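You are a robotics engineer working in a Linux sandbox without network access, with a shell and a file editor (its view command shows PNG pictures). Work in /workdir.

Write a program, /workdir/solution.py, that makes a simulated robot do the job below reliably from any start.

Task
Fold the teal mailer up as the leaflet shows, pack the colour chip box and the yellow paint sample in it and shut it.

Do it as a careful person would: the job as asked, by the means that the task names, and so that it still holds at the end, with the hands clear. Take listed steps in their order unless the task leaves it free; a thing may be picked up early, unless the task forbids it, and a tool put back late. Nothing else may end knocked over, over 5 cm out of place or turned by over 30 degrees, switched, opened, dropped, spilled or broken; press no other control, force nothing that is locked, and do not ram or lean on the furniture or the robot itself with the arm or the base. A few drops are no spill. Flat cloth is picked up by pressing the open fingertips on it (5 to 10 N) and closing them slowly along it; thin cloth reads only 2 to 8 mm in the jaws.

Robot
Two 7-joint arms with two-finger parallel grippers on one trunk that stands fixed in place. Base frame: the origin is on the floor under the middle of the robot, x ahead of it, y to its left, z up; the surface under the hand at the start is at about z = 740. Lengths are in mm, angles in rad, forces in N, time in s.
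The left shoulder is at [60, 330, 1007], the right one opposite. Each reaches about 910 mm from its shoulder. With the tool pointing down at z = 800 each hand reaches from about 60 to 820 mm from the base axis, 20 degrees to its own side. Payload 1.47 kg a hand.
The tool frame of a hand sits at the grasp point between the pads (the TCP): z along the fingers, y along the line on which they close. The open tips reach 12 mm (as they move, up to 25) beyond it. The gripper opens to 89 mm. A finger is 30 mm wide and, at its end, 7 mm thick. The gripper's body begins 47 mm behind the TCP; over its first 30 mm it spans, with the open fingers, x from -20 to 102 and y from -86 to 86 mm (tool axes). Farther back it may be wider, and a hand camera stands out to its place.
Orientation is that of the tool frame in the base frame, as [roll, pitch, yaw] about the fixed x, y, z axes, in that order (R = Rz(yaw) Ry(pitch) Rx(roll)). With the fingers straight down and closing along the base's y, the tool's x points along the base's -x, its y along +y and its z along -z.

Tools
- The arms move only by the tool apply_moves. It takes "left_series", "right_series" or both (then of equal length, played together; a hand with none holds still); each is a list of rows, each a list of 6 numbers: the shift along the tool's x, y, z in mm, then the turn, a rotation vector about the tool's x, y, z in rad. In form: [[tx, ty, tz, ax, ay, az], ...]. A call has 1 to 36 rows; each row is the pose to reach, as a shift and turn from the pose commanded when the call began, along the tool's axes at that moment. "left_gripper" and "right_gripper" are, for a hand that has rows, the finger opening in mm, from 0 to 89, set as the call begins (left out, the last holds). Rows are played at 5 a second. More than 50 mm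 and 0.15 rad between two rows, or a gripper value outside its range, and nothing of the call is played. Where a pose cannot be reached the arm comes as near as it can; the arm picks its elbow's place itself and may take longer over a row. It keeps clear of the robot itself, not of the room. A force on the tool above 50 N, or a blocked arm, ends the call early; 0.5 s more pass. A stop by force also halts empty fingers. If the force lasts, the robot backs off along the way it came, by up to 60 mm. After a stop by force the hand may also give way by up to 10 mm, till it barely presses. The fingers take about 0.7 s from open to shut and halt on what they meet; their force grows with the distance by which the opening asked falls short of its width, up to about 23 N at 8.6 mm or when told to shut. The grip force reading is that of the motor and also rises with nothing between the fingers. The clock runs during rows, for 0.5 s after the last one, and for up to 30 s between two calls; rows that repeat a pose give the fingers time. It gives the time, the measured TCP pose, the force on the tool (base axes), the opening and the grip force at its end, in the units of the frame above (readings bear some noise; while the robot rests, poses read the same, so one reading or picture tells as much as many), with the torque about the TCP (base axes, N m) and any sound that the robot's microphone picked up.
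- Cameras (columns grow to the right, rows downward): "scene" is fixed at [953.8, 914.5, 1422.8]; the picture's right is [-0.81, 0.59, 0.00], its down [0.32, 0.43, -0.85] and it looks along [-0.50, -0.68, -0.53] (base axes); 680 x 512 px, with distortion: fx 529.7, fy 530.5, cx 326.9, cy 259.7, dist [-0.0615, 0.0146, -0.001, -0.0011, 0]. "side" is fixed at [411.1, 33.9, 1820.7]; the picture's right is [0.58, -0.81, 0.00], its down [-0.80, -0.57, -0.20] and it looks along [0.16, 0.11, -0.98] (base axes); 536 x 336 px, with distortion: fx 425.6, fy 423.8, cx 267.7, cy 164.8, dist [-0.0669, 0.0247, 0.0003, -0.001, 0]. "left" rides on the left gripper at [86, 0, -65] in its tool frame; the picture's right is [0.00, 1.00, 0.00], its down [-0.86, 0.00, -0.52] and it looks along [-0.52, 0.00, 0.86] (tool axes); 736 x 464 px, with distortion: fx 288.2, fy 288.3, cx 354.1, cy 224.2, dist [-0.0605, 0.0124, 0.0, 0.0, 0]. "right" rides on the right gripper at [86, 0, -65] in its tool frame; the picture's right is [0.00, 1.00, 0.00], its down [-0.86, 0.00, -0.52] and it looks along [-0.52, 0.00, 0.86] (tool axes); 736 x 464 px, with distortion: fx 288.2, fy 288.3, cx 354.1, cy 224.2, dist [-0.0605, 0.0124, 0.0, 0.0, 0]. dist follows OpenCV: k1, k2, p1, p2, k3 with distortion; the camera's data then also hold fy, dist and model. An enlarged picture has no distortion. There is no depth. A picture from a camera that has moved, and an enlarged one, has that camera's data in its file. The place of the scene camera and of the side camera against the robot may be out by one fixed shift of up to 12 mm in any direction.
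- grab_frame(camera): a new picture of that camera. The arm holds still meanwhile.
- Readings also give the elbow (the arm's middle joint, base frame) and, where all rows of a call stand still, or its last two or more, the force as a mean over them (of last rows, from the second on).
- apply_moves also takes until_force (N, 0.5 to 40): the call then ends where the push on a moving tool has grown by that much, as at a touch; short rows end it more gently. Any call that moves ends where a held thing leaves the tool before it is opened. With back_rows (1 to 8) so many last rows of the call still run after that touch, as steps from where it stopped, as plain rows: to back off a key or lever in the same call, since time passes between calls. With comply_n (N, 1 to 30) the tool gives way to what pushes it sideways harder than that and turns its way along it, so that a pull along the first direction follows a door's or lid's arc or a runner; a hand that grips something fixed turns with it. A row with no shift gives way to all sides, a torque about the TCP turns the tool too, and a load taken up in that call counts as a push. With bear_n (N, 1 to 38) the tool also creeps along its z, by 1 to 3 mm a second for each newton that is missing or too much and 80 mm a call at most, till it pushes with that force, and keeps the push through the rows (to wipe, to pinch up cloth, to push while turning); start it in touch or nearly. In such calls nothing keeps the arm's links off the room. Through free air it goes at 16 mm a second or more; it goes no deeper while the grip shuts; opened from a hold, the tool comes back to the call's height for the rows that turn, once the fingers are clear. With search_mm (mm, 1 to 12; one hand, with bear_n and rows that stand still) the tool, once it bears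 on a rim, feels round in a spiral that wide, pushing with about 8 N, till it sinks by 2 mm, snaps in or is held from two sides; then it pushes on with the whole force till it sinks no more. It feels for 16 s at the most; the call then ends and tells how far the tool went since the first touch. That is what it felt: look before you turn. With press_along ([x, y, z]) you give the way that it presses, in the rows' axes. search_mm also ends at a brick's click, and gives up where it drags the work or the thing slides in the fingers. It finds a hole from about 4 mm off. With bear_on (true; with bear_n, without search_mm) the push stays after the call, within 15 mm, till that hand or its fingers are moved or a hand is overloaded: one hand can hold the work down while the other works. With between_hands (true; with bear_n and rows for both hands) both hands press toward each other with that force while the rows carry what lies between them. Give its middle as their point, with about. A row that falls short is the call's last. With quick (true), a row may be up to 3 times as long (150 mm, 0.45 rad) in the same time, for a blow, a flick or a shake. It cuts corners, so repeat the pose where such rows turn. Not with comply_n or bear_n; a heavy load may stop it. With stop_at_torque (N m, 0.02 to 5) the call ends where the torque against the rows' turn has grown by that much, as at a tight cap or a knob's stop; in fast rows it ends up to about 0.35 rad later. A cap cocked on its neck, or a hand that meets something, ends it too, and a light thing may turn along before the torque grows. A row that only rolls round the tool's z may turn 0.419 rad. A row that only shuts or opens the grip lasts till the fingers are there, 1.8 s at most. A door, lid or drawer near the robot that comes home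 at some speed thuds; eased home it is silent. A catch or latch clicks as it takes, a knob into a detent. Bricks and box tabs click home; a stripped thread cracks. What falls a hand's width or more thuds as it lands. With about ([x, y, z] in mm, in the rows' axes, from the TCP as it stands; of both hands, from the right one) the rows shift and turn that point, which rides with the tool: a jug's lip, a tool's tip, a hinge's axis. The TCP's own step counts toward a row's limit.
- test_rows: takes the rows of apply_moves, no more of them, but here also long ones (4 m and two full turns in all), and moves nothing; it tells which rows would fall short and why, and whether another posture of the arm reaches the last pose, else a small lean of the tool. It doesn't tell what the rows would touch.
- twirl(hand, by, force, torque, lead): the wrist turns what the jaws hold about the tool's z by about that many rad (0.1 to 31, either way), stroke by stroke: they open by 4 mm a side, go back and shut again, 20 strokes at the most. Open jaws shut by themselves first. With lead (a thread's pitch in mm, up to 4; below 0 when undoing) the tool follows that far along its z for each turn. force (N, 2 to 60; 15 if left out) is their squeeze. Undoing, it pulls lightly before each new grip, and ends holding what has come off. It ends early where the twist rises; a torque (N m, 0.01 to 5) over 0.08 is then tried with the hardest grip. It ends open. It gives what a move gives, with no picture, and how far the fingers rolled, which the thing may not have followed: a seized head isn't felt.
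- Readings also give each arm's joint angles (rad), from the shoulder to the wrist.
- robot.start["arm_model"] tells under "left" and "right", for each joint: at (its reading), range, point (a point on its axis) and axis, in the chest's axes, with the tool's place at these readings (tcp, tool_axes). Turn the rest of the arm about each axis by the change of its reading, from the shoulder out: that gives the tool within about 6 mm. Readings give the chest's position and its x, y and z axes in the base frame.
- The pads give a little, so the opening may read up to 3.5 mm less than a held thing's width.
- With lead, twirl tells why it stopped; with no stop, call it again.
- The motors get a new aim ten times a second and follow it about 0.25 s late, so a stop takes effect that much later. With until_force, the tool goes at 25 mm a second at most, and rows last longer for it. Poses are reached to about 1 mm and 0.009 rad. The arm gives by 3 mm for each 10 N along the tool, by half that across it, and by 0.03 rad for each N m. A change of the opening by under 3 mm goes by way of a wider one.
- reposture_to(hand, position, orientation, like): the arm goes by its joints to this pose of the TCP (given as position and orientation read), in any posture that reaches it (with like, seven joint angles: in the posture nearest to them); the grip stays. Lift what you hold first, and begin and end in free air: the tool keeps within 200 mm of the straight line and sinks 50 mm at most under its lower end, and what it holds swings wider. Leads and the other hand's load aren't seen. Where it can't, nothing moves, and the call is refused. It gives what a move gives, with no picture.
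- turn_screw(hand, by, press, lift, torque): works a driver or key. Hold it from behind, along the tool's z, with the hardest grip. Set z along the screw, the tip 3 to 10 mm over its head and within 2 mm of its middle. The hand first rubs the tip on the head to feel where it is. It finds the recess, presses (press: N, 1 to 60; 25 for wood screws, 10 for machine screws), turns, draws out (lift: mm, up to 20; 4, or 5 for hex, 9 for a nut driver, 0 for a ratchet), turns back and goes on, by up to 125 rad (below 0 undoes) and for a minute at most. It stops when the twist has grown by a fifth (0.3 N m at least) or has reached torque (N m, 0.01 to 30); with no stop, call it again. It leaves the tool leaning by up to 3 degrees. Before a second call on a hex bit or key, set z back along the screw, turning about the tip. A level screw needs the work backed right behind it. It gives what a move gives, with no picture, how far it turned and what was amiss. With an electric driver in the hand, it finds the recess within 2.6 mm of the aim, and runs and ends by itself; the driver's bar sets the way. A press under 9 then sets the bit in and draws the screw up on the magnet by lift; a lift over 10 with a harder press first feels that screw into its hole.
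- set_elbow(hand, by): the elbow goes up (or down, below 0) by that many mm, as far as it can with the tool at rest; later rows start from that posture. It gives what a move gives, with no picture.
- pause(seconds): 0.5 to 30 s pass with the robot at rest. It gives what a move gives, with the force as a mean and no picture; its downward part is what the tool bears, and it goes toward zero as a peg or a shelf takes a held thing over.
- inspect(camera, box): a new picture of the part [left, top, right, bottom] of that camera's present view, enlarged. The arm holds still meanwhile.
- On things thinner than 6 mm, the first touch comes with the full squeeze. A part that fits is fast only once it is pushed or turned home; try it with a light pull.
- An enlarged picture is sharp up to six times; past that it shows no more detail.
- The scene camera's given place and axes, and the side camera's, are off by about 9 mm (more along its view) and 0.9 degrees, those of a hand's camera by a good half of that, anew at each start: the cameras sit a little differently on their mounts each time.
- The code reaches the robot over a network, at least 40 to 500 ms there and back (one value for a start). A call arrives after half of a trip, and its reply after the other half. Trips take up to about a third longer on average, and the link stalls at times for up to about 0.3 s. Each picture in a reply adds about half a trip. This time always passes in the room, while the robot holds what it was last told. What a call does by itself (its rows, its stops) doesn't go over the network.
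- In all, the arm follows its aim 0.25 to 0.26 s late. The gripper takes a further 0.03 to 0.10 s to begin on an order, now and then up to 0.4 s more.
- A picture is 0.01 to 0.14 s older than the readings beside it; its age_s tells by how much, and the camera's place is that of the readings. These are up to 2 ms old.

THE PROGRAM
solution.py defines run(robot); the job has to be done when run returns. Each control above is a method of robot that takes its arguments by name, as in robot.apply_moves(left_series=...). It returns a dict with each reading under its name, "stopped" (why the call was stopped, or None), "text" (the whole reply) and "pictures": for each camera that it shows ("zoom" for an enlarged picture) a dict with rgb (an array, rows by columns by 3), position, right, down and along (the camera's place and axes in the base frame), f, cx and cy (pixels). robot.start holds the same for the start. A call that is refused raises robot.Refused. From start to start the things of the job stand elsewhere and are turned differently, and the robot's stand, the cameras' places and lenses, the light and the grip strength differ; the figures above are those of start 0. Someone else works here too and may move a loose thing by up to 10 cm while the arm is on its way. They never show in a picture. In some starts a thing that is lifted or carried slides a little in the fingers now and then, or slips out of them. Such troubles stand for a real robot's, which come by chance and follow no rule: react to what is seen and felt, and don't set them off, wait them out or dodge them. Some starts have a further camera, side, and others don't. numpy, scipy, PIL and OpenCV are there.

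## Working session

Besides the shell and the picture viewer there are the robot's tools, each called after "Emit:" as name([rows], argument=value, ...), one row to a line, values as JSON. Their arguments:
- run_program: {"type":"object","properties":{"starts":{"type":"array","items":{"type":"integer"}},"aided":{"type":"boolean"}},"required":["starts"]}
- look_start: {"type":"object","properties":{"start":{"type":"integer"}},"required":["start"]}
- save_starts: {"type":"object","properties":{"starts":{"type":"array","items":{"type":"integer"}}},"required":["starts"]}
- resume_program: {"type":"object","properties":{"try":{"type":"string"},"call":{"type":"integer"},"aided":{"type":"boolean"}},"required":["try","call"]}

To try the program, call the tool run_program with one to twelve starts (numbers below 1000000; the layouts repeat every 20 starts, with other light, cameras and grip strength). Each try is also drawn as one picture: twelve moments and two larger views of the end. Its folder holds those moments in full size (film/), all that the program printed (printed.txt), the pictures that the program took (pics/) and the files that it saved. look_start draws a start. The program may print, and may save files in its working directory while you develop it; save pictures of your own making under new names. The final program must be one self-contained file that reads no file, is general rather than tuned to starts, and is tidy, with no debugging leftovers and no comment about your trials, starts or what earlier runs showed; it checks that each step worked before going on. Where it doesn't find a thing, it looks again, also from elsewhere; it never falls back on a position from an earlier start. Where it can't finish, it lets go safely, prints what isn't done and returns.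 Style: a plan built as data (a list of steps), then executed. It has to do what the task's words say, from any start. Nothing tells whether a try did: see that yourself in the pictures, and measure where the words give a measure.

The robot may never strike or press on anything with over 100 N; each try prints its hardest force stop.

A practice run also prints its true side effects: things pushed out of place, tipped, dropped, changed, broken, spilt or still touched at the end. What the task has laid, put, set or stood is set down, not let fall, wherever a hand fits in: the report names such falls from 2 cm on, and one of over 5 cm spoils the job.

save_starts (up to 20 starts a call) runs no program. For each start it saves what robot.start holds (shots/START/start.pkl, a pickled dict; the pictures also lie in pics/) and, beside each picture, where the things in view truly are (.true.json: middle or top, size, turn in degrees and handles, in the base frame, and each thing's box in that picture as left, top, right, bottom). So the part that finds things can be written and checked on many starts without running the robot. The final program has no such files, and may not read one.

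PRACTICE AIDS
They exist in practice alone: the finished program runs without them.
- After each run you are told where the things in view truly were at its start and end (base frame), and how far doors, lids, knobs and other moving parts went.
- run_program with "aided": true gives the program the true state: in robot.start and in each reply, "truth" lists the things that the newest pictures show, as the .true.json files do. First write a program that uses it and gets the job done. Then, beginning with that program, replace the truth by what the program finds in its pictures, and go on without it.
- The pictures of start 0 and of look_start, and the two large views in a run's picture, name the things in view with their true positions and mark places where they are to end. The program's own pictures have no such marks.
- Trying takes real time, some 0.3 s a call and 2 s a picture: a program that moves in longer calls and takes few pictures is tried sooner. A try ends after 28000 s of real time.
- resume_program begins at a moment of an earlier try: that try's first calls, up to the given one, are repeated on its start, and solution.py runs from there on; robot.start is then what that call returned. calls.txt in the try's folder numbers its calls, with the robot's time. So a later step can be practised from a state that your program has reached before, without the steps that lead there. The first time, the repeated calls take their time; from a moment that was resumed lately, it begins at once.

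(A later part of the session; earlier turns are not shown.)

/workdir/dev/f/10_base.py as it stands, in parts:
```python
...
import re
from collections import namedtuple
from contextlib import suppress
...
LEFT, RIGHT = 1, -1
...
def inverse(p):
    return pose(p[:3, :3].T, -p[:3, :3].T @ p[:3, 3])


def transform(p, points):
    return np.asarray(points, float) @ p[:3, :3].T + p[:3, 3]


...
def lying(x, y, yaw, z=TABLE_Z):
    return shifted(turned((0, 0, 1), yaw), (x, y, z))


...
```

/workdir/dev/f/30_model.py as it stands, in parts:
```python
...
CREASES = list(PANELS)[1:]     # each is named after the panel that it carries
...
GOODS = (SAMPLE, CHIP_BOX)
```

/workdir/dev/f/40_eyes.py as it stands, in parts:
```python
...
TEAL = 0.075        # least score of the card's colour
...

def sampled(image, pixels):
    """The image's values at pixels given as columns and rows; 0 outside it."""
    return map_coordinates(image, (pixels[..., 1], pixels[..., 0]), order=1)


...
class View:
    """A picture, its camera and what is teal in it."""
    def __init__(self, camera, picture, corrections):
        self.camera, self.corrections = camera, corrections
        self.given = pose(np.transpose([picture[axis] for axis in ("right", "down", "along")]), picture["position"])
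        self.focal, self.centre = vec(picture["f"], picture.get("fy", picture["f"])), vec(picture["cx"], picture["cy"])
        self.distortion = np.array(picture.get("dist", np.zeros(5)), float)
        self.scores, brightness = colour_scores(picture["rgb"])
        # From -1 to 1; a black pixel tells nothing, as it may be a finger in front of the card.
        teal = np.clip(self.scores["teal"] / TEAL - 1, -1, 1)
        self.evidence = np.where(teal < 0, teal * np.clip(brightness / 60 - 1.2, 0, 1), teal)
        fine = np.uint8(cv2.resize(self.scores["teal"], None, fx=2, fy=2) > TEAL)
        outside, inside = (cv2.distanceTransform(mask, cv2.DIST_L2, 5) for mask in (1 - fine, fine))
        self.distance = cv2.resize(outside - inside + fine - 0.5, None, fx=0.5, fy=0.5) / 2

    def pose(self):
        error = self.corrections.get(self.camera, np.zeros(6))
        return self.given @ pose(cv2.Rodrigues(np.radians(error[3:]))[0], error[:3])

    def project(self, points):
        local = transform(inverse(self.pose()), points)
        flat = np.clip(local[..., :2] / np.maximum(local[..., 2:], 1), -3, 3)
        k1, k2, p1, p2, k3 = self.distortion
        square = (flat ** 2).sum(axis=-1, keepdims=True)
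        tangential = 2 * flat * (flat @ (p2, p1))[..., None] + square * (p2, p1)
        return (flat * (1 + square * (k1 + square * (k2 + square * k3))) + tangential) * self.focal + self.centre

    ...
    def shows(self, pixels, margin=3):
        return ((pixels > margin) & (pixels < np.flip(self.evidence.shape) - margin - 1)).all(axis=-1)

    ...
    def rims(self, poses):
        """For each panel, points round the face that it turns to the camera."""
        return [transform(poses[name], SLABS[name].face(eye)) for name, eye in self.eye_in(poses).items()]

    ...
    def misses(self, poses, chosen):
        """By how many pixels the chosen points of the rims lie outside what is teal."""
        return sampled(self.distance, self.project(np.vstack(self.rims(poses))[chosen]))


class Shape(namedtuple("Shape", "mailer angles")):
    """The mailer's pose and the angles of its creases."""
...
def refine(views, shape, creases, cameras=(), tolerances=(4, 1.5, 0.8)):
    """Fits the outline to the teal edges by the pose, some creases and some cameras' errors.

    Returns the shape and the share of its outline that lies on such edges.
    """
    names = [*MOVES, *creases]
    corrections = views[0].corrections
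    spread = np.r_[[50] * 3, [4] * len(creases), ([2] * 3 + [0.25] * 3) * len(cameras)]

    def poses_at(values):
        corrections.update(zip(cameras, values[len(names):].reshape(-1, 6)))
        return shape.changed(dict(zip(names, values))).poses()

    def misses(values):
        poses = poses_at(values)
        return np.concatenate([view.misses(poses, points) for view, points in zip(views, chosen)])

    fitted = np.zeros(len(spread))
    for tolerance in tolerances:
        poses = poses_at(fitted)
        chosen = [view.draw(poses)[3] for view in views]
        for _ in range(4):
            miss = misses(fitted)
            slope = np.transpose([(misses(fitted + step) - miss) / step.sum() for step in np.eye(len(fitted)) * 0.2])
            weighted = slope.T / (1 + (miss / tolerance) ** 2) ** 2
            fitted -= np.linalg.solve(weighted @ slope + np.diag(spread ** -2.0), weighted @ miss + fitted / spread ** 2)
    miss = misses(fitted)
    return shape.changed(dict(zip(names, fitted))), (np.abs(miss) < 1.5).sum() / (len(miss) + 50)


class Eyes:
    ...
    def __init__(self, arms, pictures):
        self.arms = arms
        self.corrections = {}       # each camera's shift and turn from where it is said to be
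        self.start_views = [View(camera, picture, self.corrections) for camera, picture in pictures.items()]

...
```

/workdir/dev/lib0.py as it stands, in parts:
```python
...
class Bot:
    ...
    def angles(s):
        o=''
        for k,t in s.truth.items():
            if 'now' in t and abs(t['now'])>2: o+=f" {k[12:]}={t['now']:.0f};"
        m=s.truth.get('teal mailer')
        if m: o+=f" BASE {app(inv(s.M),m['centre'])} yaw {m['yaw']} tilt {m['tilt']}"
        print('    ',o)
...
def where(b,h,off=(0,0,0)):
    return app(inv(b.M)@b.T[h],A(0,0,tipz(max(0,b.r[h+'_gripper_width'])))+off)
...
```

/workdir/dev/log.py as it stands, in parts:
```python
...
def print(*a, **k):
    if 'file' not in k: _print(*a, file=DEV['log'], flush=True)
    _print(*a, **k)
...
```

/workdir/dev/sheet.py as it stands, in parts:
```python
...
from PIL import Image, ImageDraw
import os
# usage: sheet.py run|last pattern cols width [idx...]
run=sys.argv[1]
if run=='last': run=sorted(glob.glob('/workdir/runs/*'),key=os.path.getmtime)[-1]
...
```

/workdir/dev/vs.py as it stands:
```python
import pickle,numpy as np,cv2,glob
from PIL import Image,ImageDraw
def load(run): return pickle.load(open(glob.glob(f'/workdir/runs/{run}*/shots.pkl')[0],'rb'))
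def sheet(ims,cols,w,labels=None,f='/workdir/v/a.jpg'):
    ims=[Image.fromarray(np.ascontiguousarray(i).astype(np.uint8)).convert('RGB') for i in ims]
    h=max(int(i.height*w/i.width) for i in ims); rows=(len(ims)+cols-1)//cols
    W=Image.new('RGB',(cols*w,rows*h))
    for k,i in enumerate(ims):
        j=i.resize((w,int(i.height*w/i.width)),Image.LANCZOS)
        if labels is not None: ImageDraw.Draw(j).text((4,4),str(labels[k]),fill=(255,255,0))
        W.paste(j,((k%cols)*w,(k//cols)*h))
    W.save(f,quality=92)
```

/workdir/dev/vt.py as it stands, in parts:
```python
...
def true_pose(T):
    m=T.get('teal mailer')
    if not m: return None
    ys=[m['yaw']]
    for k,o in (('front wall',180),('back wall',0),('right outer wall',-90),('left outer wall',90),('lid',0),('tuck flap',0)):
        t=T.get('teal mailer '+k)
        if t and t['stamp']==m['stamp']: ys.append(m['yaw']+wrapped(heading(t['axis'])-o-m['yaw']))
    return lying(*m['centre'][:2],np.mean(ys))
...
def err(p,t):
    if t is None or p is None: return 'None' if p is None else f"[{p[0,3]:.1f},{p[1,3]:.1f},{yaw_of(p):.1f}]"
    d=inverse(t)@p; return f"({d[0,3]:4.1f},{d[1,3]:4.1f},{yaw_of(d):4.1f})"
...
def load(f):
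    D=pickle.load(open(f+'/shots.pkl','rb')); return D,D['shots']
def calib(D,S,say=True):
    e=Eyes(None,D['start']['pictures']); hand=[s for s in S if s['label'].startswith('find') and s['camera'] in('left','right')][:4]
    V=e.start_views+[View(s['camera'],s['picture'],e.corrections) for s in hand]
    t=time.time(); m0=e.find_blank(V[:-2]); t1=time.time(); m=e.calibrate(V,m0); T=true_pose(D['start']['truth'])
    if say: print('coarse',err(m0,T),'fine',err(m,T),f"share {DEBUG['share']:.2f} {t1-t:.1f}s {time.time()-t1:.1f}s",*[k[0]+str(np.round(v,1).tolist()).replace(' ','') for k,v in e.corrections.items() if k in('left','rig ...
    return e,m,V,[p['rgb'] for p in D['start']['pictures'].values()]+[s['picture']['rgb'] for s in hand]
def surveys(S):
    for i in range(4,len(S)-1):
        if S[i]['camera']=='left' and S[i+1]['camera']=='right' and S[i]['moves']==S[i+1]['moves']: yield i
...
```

View /workdir/v/a.jpg

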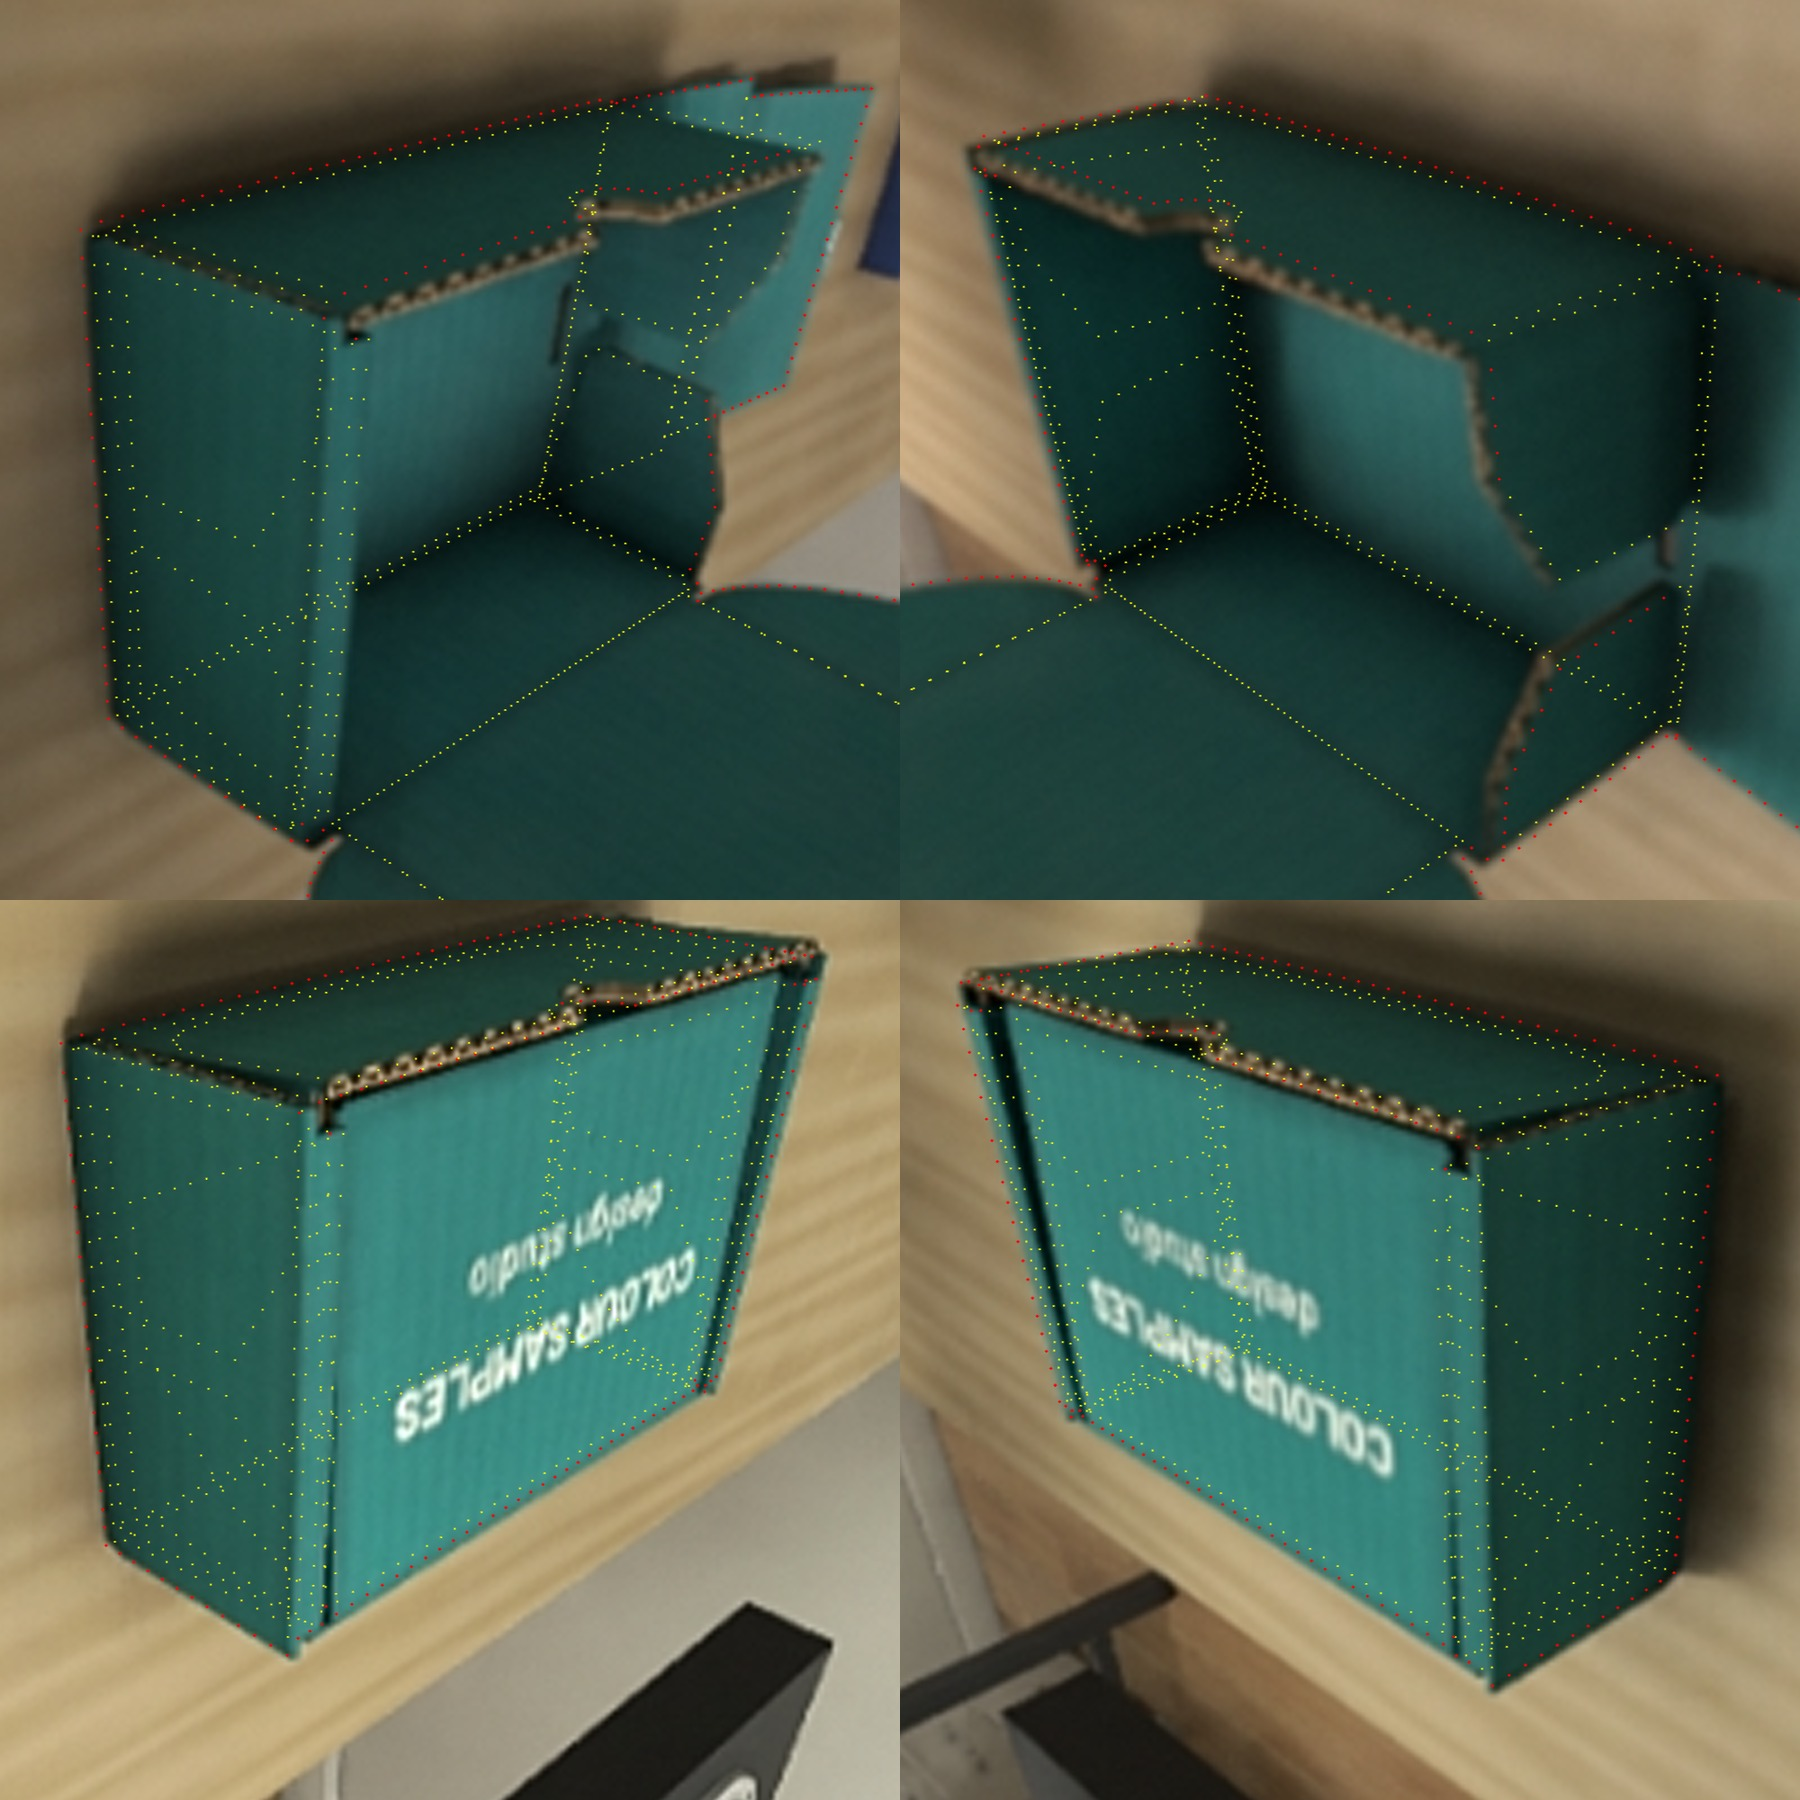

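```bash
cd /workdir; python3 - <<'E'
p='dev/f/40_eyes.py'; s=open(p).read()
s=s.replace('''        error = self.corrections.get(self.camera, np.zeros(6))
        return self.given @ pose(cv2.Rodrigues(np.radians(error[3:]))[0], error[:3])''','''        error = self.corrections[self.camera]
        return self.given @ pose(cv2.Rodrigues(np.radians(error[3:6]))[0], error[:3])''')
s=s.replace('''        return sampled(self.distance, self.project(np.vstack(self.rims(poses))[chosen]))''','''        pixels = self.project(np.vstack(self.rims(poses))[chosen])
        return (sampled(self.distance, pixels) - self.corrections[self.camera][6]) * self.shows(pixels, 0)''')
s=s.replace("([2] * 3 + [0.25] * 3) * len(cameras)]","([2] * 3 + [0.25] * 3 + [0.2]) * len(cameras)]").replace("reshape(-1, 6)","reshape(-1, 7)")
s=s.replace("""        self.corrections = {}       # each camera's shift and turn from where it is said to be
""","""        # Each camera's shift and turn from where it is said to be, and how far its blur eats into the teal.
        self.corrections = defaultdict(lambda: np.zeros(7))
""")
open(p,'w').write(s)
p='dev/f/10_base.py'; s=open(p).read()
s=s.replace("from collections import namedtuple","from collections import defaultdict, namedtuple")
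open(p,'w').write(s)
E
(python3 dev/vt.py 049_start12 049_start4 049_start0 > /tmp/a1.txt &  python3 dev/vt.py 049_start5 049_start6 049_start11 > /tmp/a2.txt; wait); cat /tmp/a1.txt /tmp/a2.txt | grep -E 'coarse|front wall|left ears|ight side|tuck flap|shut' | cut -c1-170
```

```text
049_start12 coarse ( 0.9, 0.4, 1.0) fine (-2.4,-0.2,-0.2) share 0.86 1.2s 6.6s r[-2.1,-0.4,-8.3,0.3,0.4,-0.0,0.2] l[3.3,7.6,-11.1,0.0,-0.3,0.2,-0.2]
 12 the front wall (-0.1, 2.1, 0.1) 0.72 1.9s FW=80(-2) BW=-2 lid=3 Lh1=-3(-4)
 21  the left ears (-0.5, 0.9,-0.3) 0.80 2.5s BW=75 lid=-0 Lfe=85(-1) Lbe=84(+1) Lh1=-4(-4) Lh2=4(+4) Rfe=81(-4)
 27 ight side wall (-1.1, 1.6,-0.2) 0.79 3.1s BW=84 lid=2 Lbe=78(-12) Rh1=91(+2) Rh2=98(+14) Rh3=91(-5)
 46  the tuck flap (-1.3, 1.6,-0.3) 0.74 1.8s BW=88 lid=-11 tuck=53 Lbe=82(-8)
 49 shut the lid   (-1.5, 1.5,-0.0) 0.78 1.6s BW=93 lid=83(-9)
049_start4 coarse (-1.7,-3.2, 0.1) fine ( 0.7,-0.9, 0.1) share 0.87 1.2s 6.2s r[3.7,0.7,-6.0,0.3,0.7,0.1,0.1] l[-0.6,-3.5,-7.2,-0.5,0.2,-0.5,0.3]
  7 the front wall ( 1.1, 2.4,-0.1) 0.79 1.9s FW=79(-2) BW=-2 lid=3 tuck=4
 16  the left ears ( 1.1, 2.0, 0.1) 0.78 2.4s BW=77 lid=1 tuck=5 Lfe=90(+2) Lbe=67(+2) Rh1=-4(-5) Rh2=4(+5)
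 19  the left ears ( 1.4, 1.6, 0.1) 0.74 2.4s BW=74 lid=-0 Lfe=102(+13) Lbe=93(+4) Rh1=-3(-4) Rh2=4(+4)
 25 ight side wall ( 2.6, 1.5, 0.4) 0.70 3.4s BW=86 lid=1 Lbe=84(-5) Rbe=79(-10) Rh1=89(-1) Rh2=98(+10) Rh3=90(-2)
 46  the tuck flap ( 2.2, 2.3, 0.0) 0.68 1.8s FW=85 BW=88 lid=-8 tuck=50 Lwing=96(+6) Rbe=81(-8)
 49 shut the lid   ( 3.2, 1.7, 0.4) 0.69 1.7s BW=93 lid=83
049_start0 coarse (-0.2, 2.2, 2.0) fine (-0.6, 0.2, 0.2) share 0.90 1.2s 6.9s r[1.0,-1.5,1.0,0.3,-0.2,0.4,0.2] l[-0.5,-1.7,1.4,0.2,0.2,-0.2,0.1]
 17 the front wall (-0.0, 1.1, 0.0) 0.76 2.0s FW=82(-2) BW=-1 lid=3
 26  the left ears ( 0.1, 1.5, 0.2) 0.75 2.3s BW=75 lid=0 tuck=4 Lfe=88(+1) Lbe=87(+3)
 32 ight side wall (-0.6, 1.4, 0.4) 0.72 2.7s BW=84 lid=2(+1) Lbe=80(-10) Lh1=84(-6) Lh2=76(-7) Rfe=88(+24) Rbe=83 Rh1=-1 Rh2=26(+25) Rh3=-14(-15)
 35 ight side wall ( 1.2, 1.9, 0.9) 0.70 2.7s BW=84 lid=2 Rfe=93(-9) Rh1=1(-0) Rh2=93(-44) Rh3=88(+49)
 38 ight side wall ( 2.0, 1.7, 0.8) 0.71 2.7s BW=84 lid=2 Rfe=92(-10) Rh1=0(-2) Rh2=92(-44) Rh3=90(+48)
 41 ight side wall ( 1.0, 2.2, 0.7) 0.71 2.7s BW=84 lid=2 Rfe=93(-8) Rh1=-0(-2) Rh2=94(-42) Rh3=89(+46)
049_start5 coarse (-1.9, 4.1,-0.9) fine (-1.4, 0.1,-0.0) share 0.90 1.2s 6.7s r[1.9,1.5,-12.3,0.1,0.2,0.4,0.1] l[-2.2,-1.5,-7.4,-0.6,-0.1,0.1,0.5]
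 12 the front wall ( 0.2, 2.0, 0.0) 0.79 1.9s FW=83(-1) BW=-1 lid=2 tuck=4
 21  the left ears (-0.7, 1.6,-0.1) 0.80 2.6s BW=76 lid=1 tuck=4 Lfe=90(+1) Lbe=86(+2)
 27 ight side wall ( 0.8, 2.6, 0.4) 0.75 3.4s BW=85 lid=2 Rbe=78(-11) Rh1=91(+1) Rh2=98(+6) Rh3=90(+3)
 46  the tuck flap ( 1.1, 2.5, 0.1) 0.70 1.8s BW=90 lid=-14 tuck=53 Rbe=82(-7)
 49 shut the lid   ( 1.0, 1.8, 0.6) 0.66 1.7s FW=85 BW=93 lid=84 Rbe=85(-5)
049_start6 coarse ( 9.8,-5.2, 0.8) fine (-0.6, 0.2,-0.1) share 0.88 1.2s 7.0s r[-1.9,2.0,-1.0,-0.5,-0.2,0.4,0.1] l[-1.7,-3.7,-12.8,-0.1,0.0,-0.0,0.2]
 12 the front wall ( 0.3,-1.3,-0.1) 0.80 2.4s FW=1(-0) BW=-1(-1) lid=-1(-0) Lbe=4(+4)
 15 the front wall ( 0.4,-1.3, 0.2) 0.80 1.8s FW=-0(-0) BW=-0(-1) lid=-1(-1)
 18 the front wall ( 1.2, 2.8, 0.3) 0.72 1.7s FW=81(-2) BW=-1 lid=2
 27  the left ears (-0.5, 2.8, 0.2) 0.75 2.5s BW=76 lid=1 Lfe=87(+2) Lbe=86(+2) Lh2=4(+4) Rfe=81(-4) Rh2=4(+4)
 33 ight side wall ( 0.2, 2.0, 0.3) 0.78 3.3s BW=84 lid=2 Rh1=89(-0) Rh2=98(+17) Rh3=90(-8)
 52  the tuck flap (-0.3, 2.1, 0.2) 0.76 1.6s BW=85 lid=-7 tuck=52 Rbe=80(-9) Rh1=84(-6) Rh2=77(-4)
 55 shut the lid   (-0.2, 2.0,-0.0) 0.74 1.9s FW=85 BW=93 lid=84
049_start11 coarse ( 0.8,-8.0,-0.3) fine ( 0.5,-1.6, 0.3) share 0.84 1.3s 6.6s r[3.1,-4.2,4.1,-0.1,0.1,-0.3,-0.2] l[-4.4,0.9,-1.0,-0.2,0.1,-0.5,0.1]
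```

```bash
cd /workdir; python3 - <<'E'
p='dev/f/40_eyes.py'; s=open(p).read()
s=s.replace('''        return (sampled(self.distance, pixels) - self.corrections[self.camera][6]) * self.shows(pixels, 0)''','''        return sampled(self.distance, pixels)''')
s=s.replace("([2] * 3 + [0.25] * 3 + [0.2]) * len(cameras)]","([2] * 3 + [0.25] * 3) * len(cameras)]").replace("reshape(-1, 7)","reshape(-1, 6)").replace("error[3:6]","error[3:]")
s=s.replace("""        # Each camera's shift and turn from where it is said to be, and how far its blur eats into the teal.
        self.corrections = defaultdict(lambda: np.zeros(7))
""","""        self.corrections = defaultdict(lambda: np.zeros(6))     # each camera's shift and turn on its mount
""")
s=s.replace('''        fine = np.uint8(cv2.resize(self.scores["teal"], None, fx=2, fy=2) > TEAL)
''','''        fine = np.uint8(cv2.resize(coverage(picture["rgb"], teal > 0), None, fx=2, fy=2) > 0.5)
''')
s=s.replace('''def sampled(image, pixels):''','''def coverage(rgb, core):
    """The share of each pixel that belongs to a region, judged by the colours on both sides of its edge."""
    def mean_nearby(weight):
        weight = np.float32(weight)[..., None]
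        return cv2.GaussianBlur(rgb * weight, (0, 0), SIG) / (cv2.GaussianBlur(weight, (0, 0), SIG)[..., None] + 1e-9)

    away = cv2.distanceTransform(np.uint8(~core), cv2.DIST_L2, 5)
    inner, outer = mean_nearby(core), mean_nearby(np.minimum(away, 3) ** 3)
    share = ((rgb - outer) * (inner - outer)).sum(axis=-1) / (((inner - outer) ** 2).sum(axis=-1) + 1)
    return np.float32(np.where(core, np.maximum(share, 0.6), np.clip(share, 0, 1) * (away < LIM)))


def sampled(image, pixels):''')
s+="import os\nSIG, LIM = float(os.environ.get('SIG', 1.5)), float(os.environ.get('LIM', 2.5))\n"
open(p,'w').write(s)
E
cat > dev/vb.py <<'E'
"""pose-error statistics of the surveys"""
import sys; runs=sys.argv[1:]; sys.argv=['x']
exec(open('/workdir/dev/vt.py').read().split("if __name__")[0])
for r in runs:
    D,S=load('/workdir/runs/'+r); e,m,V,_=calib(D,S); o=[]
    for i in surveys(S):
        if not any(k in S[i]['label'] for k in ('front wall','left ears','ight side','shut')): continue
        V=[View(s['camera'],s['picture'],e.corrections) for s in S[i:i+2]]
        sh,share=refine(V,Shape(S[i]['mailer'],S[i]['angles']),CREASES,tolerances=(8,4,1.5,.8))
        sc=S[i+2] if i+2<len(S) and S[i+2]['camera']=='scene' else S[i+1]
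        o.append(err(sh.mailer,true_pose(sc['truth']))+f"{share:.2f} {sh.angles['front wall']:.0f}/{sh.angles['back wall']:.0f}/{sh.angles['lid']:.0f}")
    print('   ',*o)
E
(python3 dev/vb.py 049_start12 049_start4 > /tmp/a1.txt &  python3 dev/vb.py 049_start5 049_start6 > /tmp/a2.txt; wait); cat /tmp/a1.txt /tmp/a2.txt
```

```text
coarse ( 0.9, 0.4, 1.0) fine (-1.8, 0.6,-0.0) share 0.81 1.1s 5.3s r[-2.7,-0.2,-6.4,0.4,0.6,-0.1] l[2.5,8.5,-8.6,0.2,-0.3,0.1]
    (-2.0, 1.8, 0.1)0.70 85/-1/1 (-0.4, 0.6,-0.1)0.75 83/74/-1 (-0.3, 1.3, 0.2)0.76 90/86/-1 (-1.0, 1.5,-0.0)0.72 90/93/84
coarse (-1.7,-3.2, 0.1) fine ( 1.4,-0.9, 0.1) share 0.83 1.2s 5.4s r[4.2,2.0,-3.7,0.5,0.7,0.1] l[0.5,-2.0,-5.9,-0.3,-0.1,-0.4]
    ( 1.3, 2.6, 0.1)0.74 83/-1/2 ( 1.2, 0.9, 0.1)0.79 82/77/-1 ( 1.5, 0.4,-0.0)0.78 82/75/-2 ( 1.0, 1.4, 0.1)0.85 91/86/-0 ( 1.2, 1.7, 0.5)0.77 89/92/84
coarse (-1.9, 4.1,-0.9) fine (-1.6, 0.1,-0.1) share 0.87 1.1s 5.3s r[1.3,1.6,-10.1,0.2,0.3,0.4] l[-1.6,-1.0,-6.1,-0.5,-0.2,0.1]
    ( 0.6, 2.2, 0.0)0.78 85/-1/2 (-0.4, 1.7, 0.0)0.82 85/77/-1 (-0.0, 1.9, 0.4)0.88 91/86/0 ( 0.2, 1.8, 0.3)0.78 86/92/84
coarse ( 9.8,-5.2, 0.8) fine (-0.7, 0.0, 0.1) share 0.81 1.1s 5.3s r[-2.4,1.5,1.0,-0.4,-0.1,0.3] l[-2.3,-0.7,-10.7,0.3,0.0,-0.1]
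    (-1.8,-1.2,-0.0)0.75 1/0/-0 (-2.2,-1.1, 0.3)0.75 -0/1/-0 ( 1.7, 2.8, 0.6)0.74 85/-1/2 ( 0.9, 2.4, 0.2)0.80 84/76/-0 ( 0.7, 1.6,-0.1)0.79 90/85/0 (-0.3, 2.0, 0.0)0.78 87/92/84
```

```bash
cd /workdir; cat > /tmp/e1.py <<'E'
import sys; sys.argv=['x']
exec(open('/workdir/dev/vt.py').read().split("if __name__")[0])
D,S=load('/workdir/runs/049_start5')
for i in (6,14,17):
    T=S[i]['truth']; M=true_pose(T); print(i,S[i]['label'],{k:v for k,v in T['teal mailer'].items() if k in('centre','size','yaw','foot_top_z')})
    for k in ('front wall','back wall','lid','right outer wall','right front ear'):
        t=T.get('teal mailer '+k)
        if t: print('  ',k,t['stamp']==T['teal mailer']['stamp'],{a:(np.round(transform(inverse(M),b),1).tolist() if isinstance(b,list) and len(b)==3 and abs(b[2])>500 else b) for a,b in t.items() if a not in('name','box','boxes','stamp','axis')})
E
python3 /tmp/e1.py | cut -c1-260
```

```text
6 find the mailer and the goods {'centre': [506.0, -40.0, 741.0], 'size': [166.0, 103.0, 3.0], 'yaw': -51.0, 'foot_top_z': [740.0, 743.0]}
   front wall True {'centre': [-0.7, -80.4, 1.0], 'moves': 'turns', 'pivot': [-0.3, -51.2, 1.0], 'now': 0.0, 'shut_open': [90.0, 0.0]}
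   back wall True {'centre': [-0.1, 81.1, 1.0], 'moves': 'turns', 'pivot': [0.3, 51.2, 1.0], 'now': -0.0, 'shut_open': [90.0, 0.0]}
   lid True {'centre': [0.0, 160.7, 1.0], 'moves': 'turns', 'pivot': [0.4, 110.3, 1.0], 'now': -0.0, 'shut_open': [90.0, 0.0]}
   right outer wall True {'centre': [113.1, -0.1, 1.0], 'moves': 'turns', 'pivot': [83.2, -0.4, 1.0], 'now': -0.0, 'shut_open': [90.0, 0.0]}
   right front ear True {'centre': [102.4, -80.1, 1.0], 'handles': [[522.0, -180.0, 741.0]], 'moves': 'turns', 'pivot': [79.1, -81.9, 1.0], 'now': -0.0, 'shut_open': [90.0, 0.0]}
14 fold up the front wall {'centre': [540.0, 39.0, 742.0], 'size': [166.0, 103.0, 3.0], 'yaw': 90.0, 'foot_top_z': [740.0, 743.0]}
   front wall True {'centre': [0.0, -54.0, 31.0], 'moves': 'turns', 'pivot': [0.0, -52.0, 1.0], 'now': 84.6, 'shut_open': [90.0, 0.0]}
   back wall False {'centre': [-0.0, 81.0, 2.0], 'moves': 'turns', 'pivot': [-0.0, 51.0, 2.0], 'now': -0.0, 'shut_open': [90.0, 0.0]}
   lid False {'centre': [3.0, 158.0, 2.0], 'moves': 'turns', 'pivot': [3.0, 108.0, 2.0], 'now': 0.1, 'shut_open': [90.0, 0.0]}
   right outer wall True {'centre': [113.0, 0.0, 2.0], 'moves': 'turns', 'pivot': [83.0, 0.0, 2.0], 'now': 0.3, 'shut_open': [90.0, 0.0]}
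   right front ear True {'centre': [102.0, -56.0, 29.0], 'handles': [[596.0, 158.0, 765.0]], 'moves': 'turns', 'pivot': [80.0, -55.0, 32.0], 'now': -3.0, 'shut_open': [90.0, 0.0]}
17 fold up the back wall {'centre': [540.0, 38.0, 741.0], 'size': [166.0, 103.0, 3.0], 'yaw': 89.0, 'foot_top_z': [740.0, 743.0]}
   front wall False {'centre': [-0.3, -55.0, 30.0], 'moves': 'turns', 'pivot': [-0.4, -52.0, 1.0], 'now': 83.0, 'shut_open': [90.0, 0.0]}
   back wall False {'centre': [0.3, 54.0, 31.0], 'moves': 'turns', 'pivot': [0.4, 51.0, 1.0], 'now': 85.6, 'shut_open': [90.0, 0.0]}
   lid False {'centre': [0.3, 59.0, 110.0], 'moves': 'turns', 'pivot': [0.3, 56.0, 60.0], 'now': 0.4, 'shut_open': [90.0, 0.0]}
   right outer wall True {'centre': [113.0, -0.6, 2.0], 'moves': 'turns', 'pivot': [83.0, 0.0, 1.0], 'now': 0.0, 'shut_open': [90.0, 0.0]}
   right front ear True {'centre': [102.7, -56.7, 29.0], 'handles': [[598.0, 156.0, 765.0]], 'moves': 'turns', 'pivot': [79.7, -55.0, 32.0], 'now': -2.9, 'shut_open': [90.0, 0.0]}
```

```bash
cd /workdir; cat > /tmp/e1.py <<'E'
import sys; sys.argv=['x']
exec(open('/workdir/dev/vt.py').read().split("if __name__")[0])
ims=[];lab=[]
for run in ('049_start0','049_start12','049_start4','049_start5','049_start6','049_start11'):
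    D,S=load('/workdir/runs/'+run); e,m,V,_=calib(D,S,False); sv=set(surveys(S)); sv|={i+1 for i in sv}
    for i,s in enumerate(S):
        if i<4 or i in sv or s['camera']=='scene': continue
        v=View(s['camera'],s['picture'],e.corrections); best=None
        for g in GOODS:
            t=s['truth'].get(g.name)
            if t and np.linalg.norm(np.array(t['centre'])-s['at'][LEFT if s['camera']=='left' else RIGHT][:3,3])<170: best=(g,t)
        if not best: continue
        g,t=best; P=lying(*t['centre'][:2],t['yaw'])
        c=v.project(transform(P,[(a*g.length/2,b*g.width/2,z) for z in (0,g.height) for a,b in((1,1),(1,-1),(-1,-1),(-1,1))]))
        im=np.ascontiguousarray(s['picture']['rgb']).copy(); z=3; im=cv2.resize(im,None,fx=z,fy=z,interpolation=cv2.INTER_CUBIC)
        for k in (0,4): cv2.polylines(im,[np.int32((c[k:k+4]+.5)*z)],True,(255,0,0),1)
        x,y=np.int32(c.mean(0)*z); im=cv2.copyMakeBorder(im,300,300,300,300,0); ims.append(im[y:y+600,x:x+600]); lab.append(run[4:]+' '+str(i))
print(len(ims)); sheet(ims[:24],6,320,lab)
E
python3 /tmp/e1.py | cut -c1-260
```

```text
30
```

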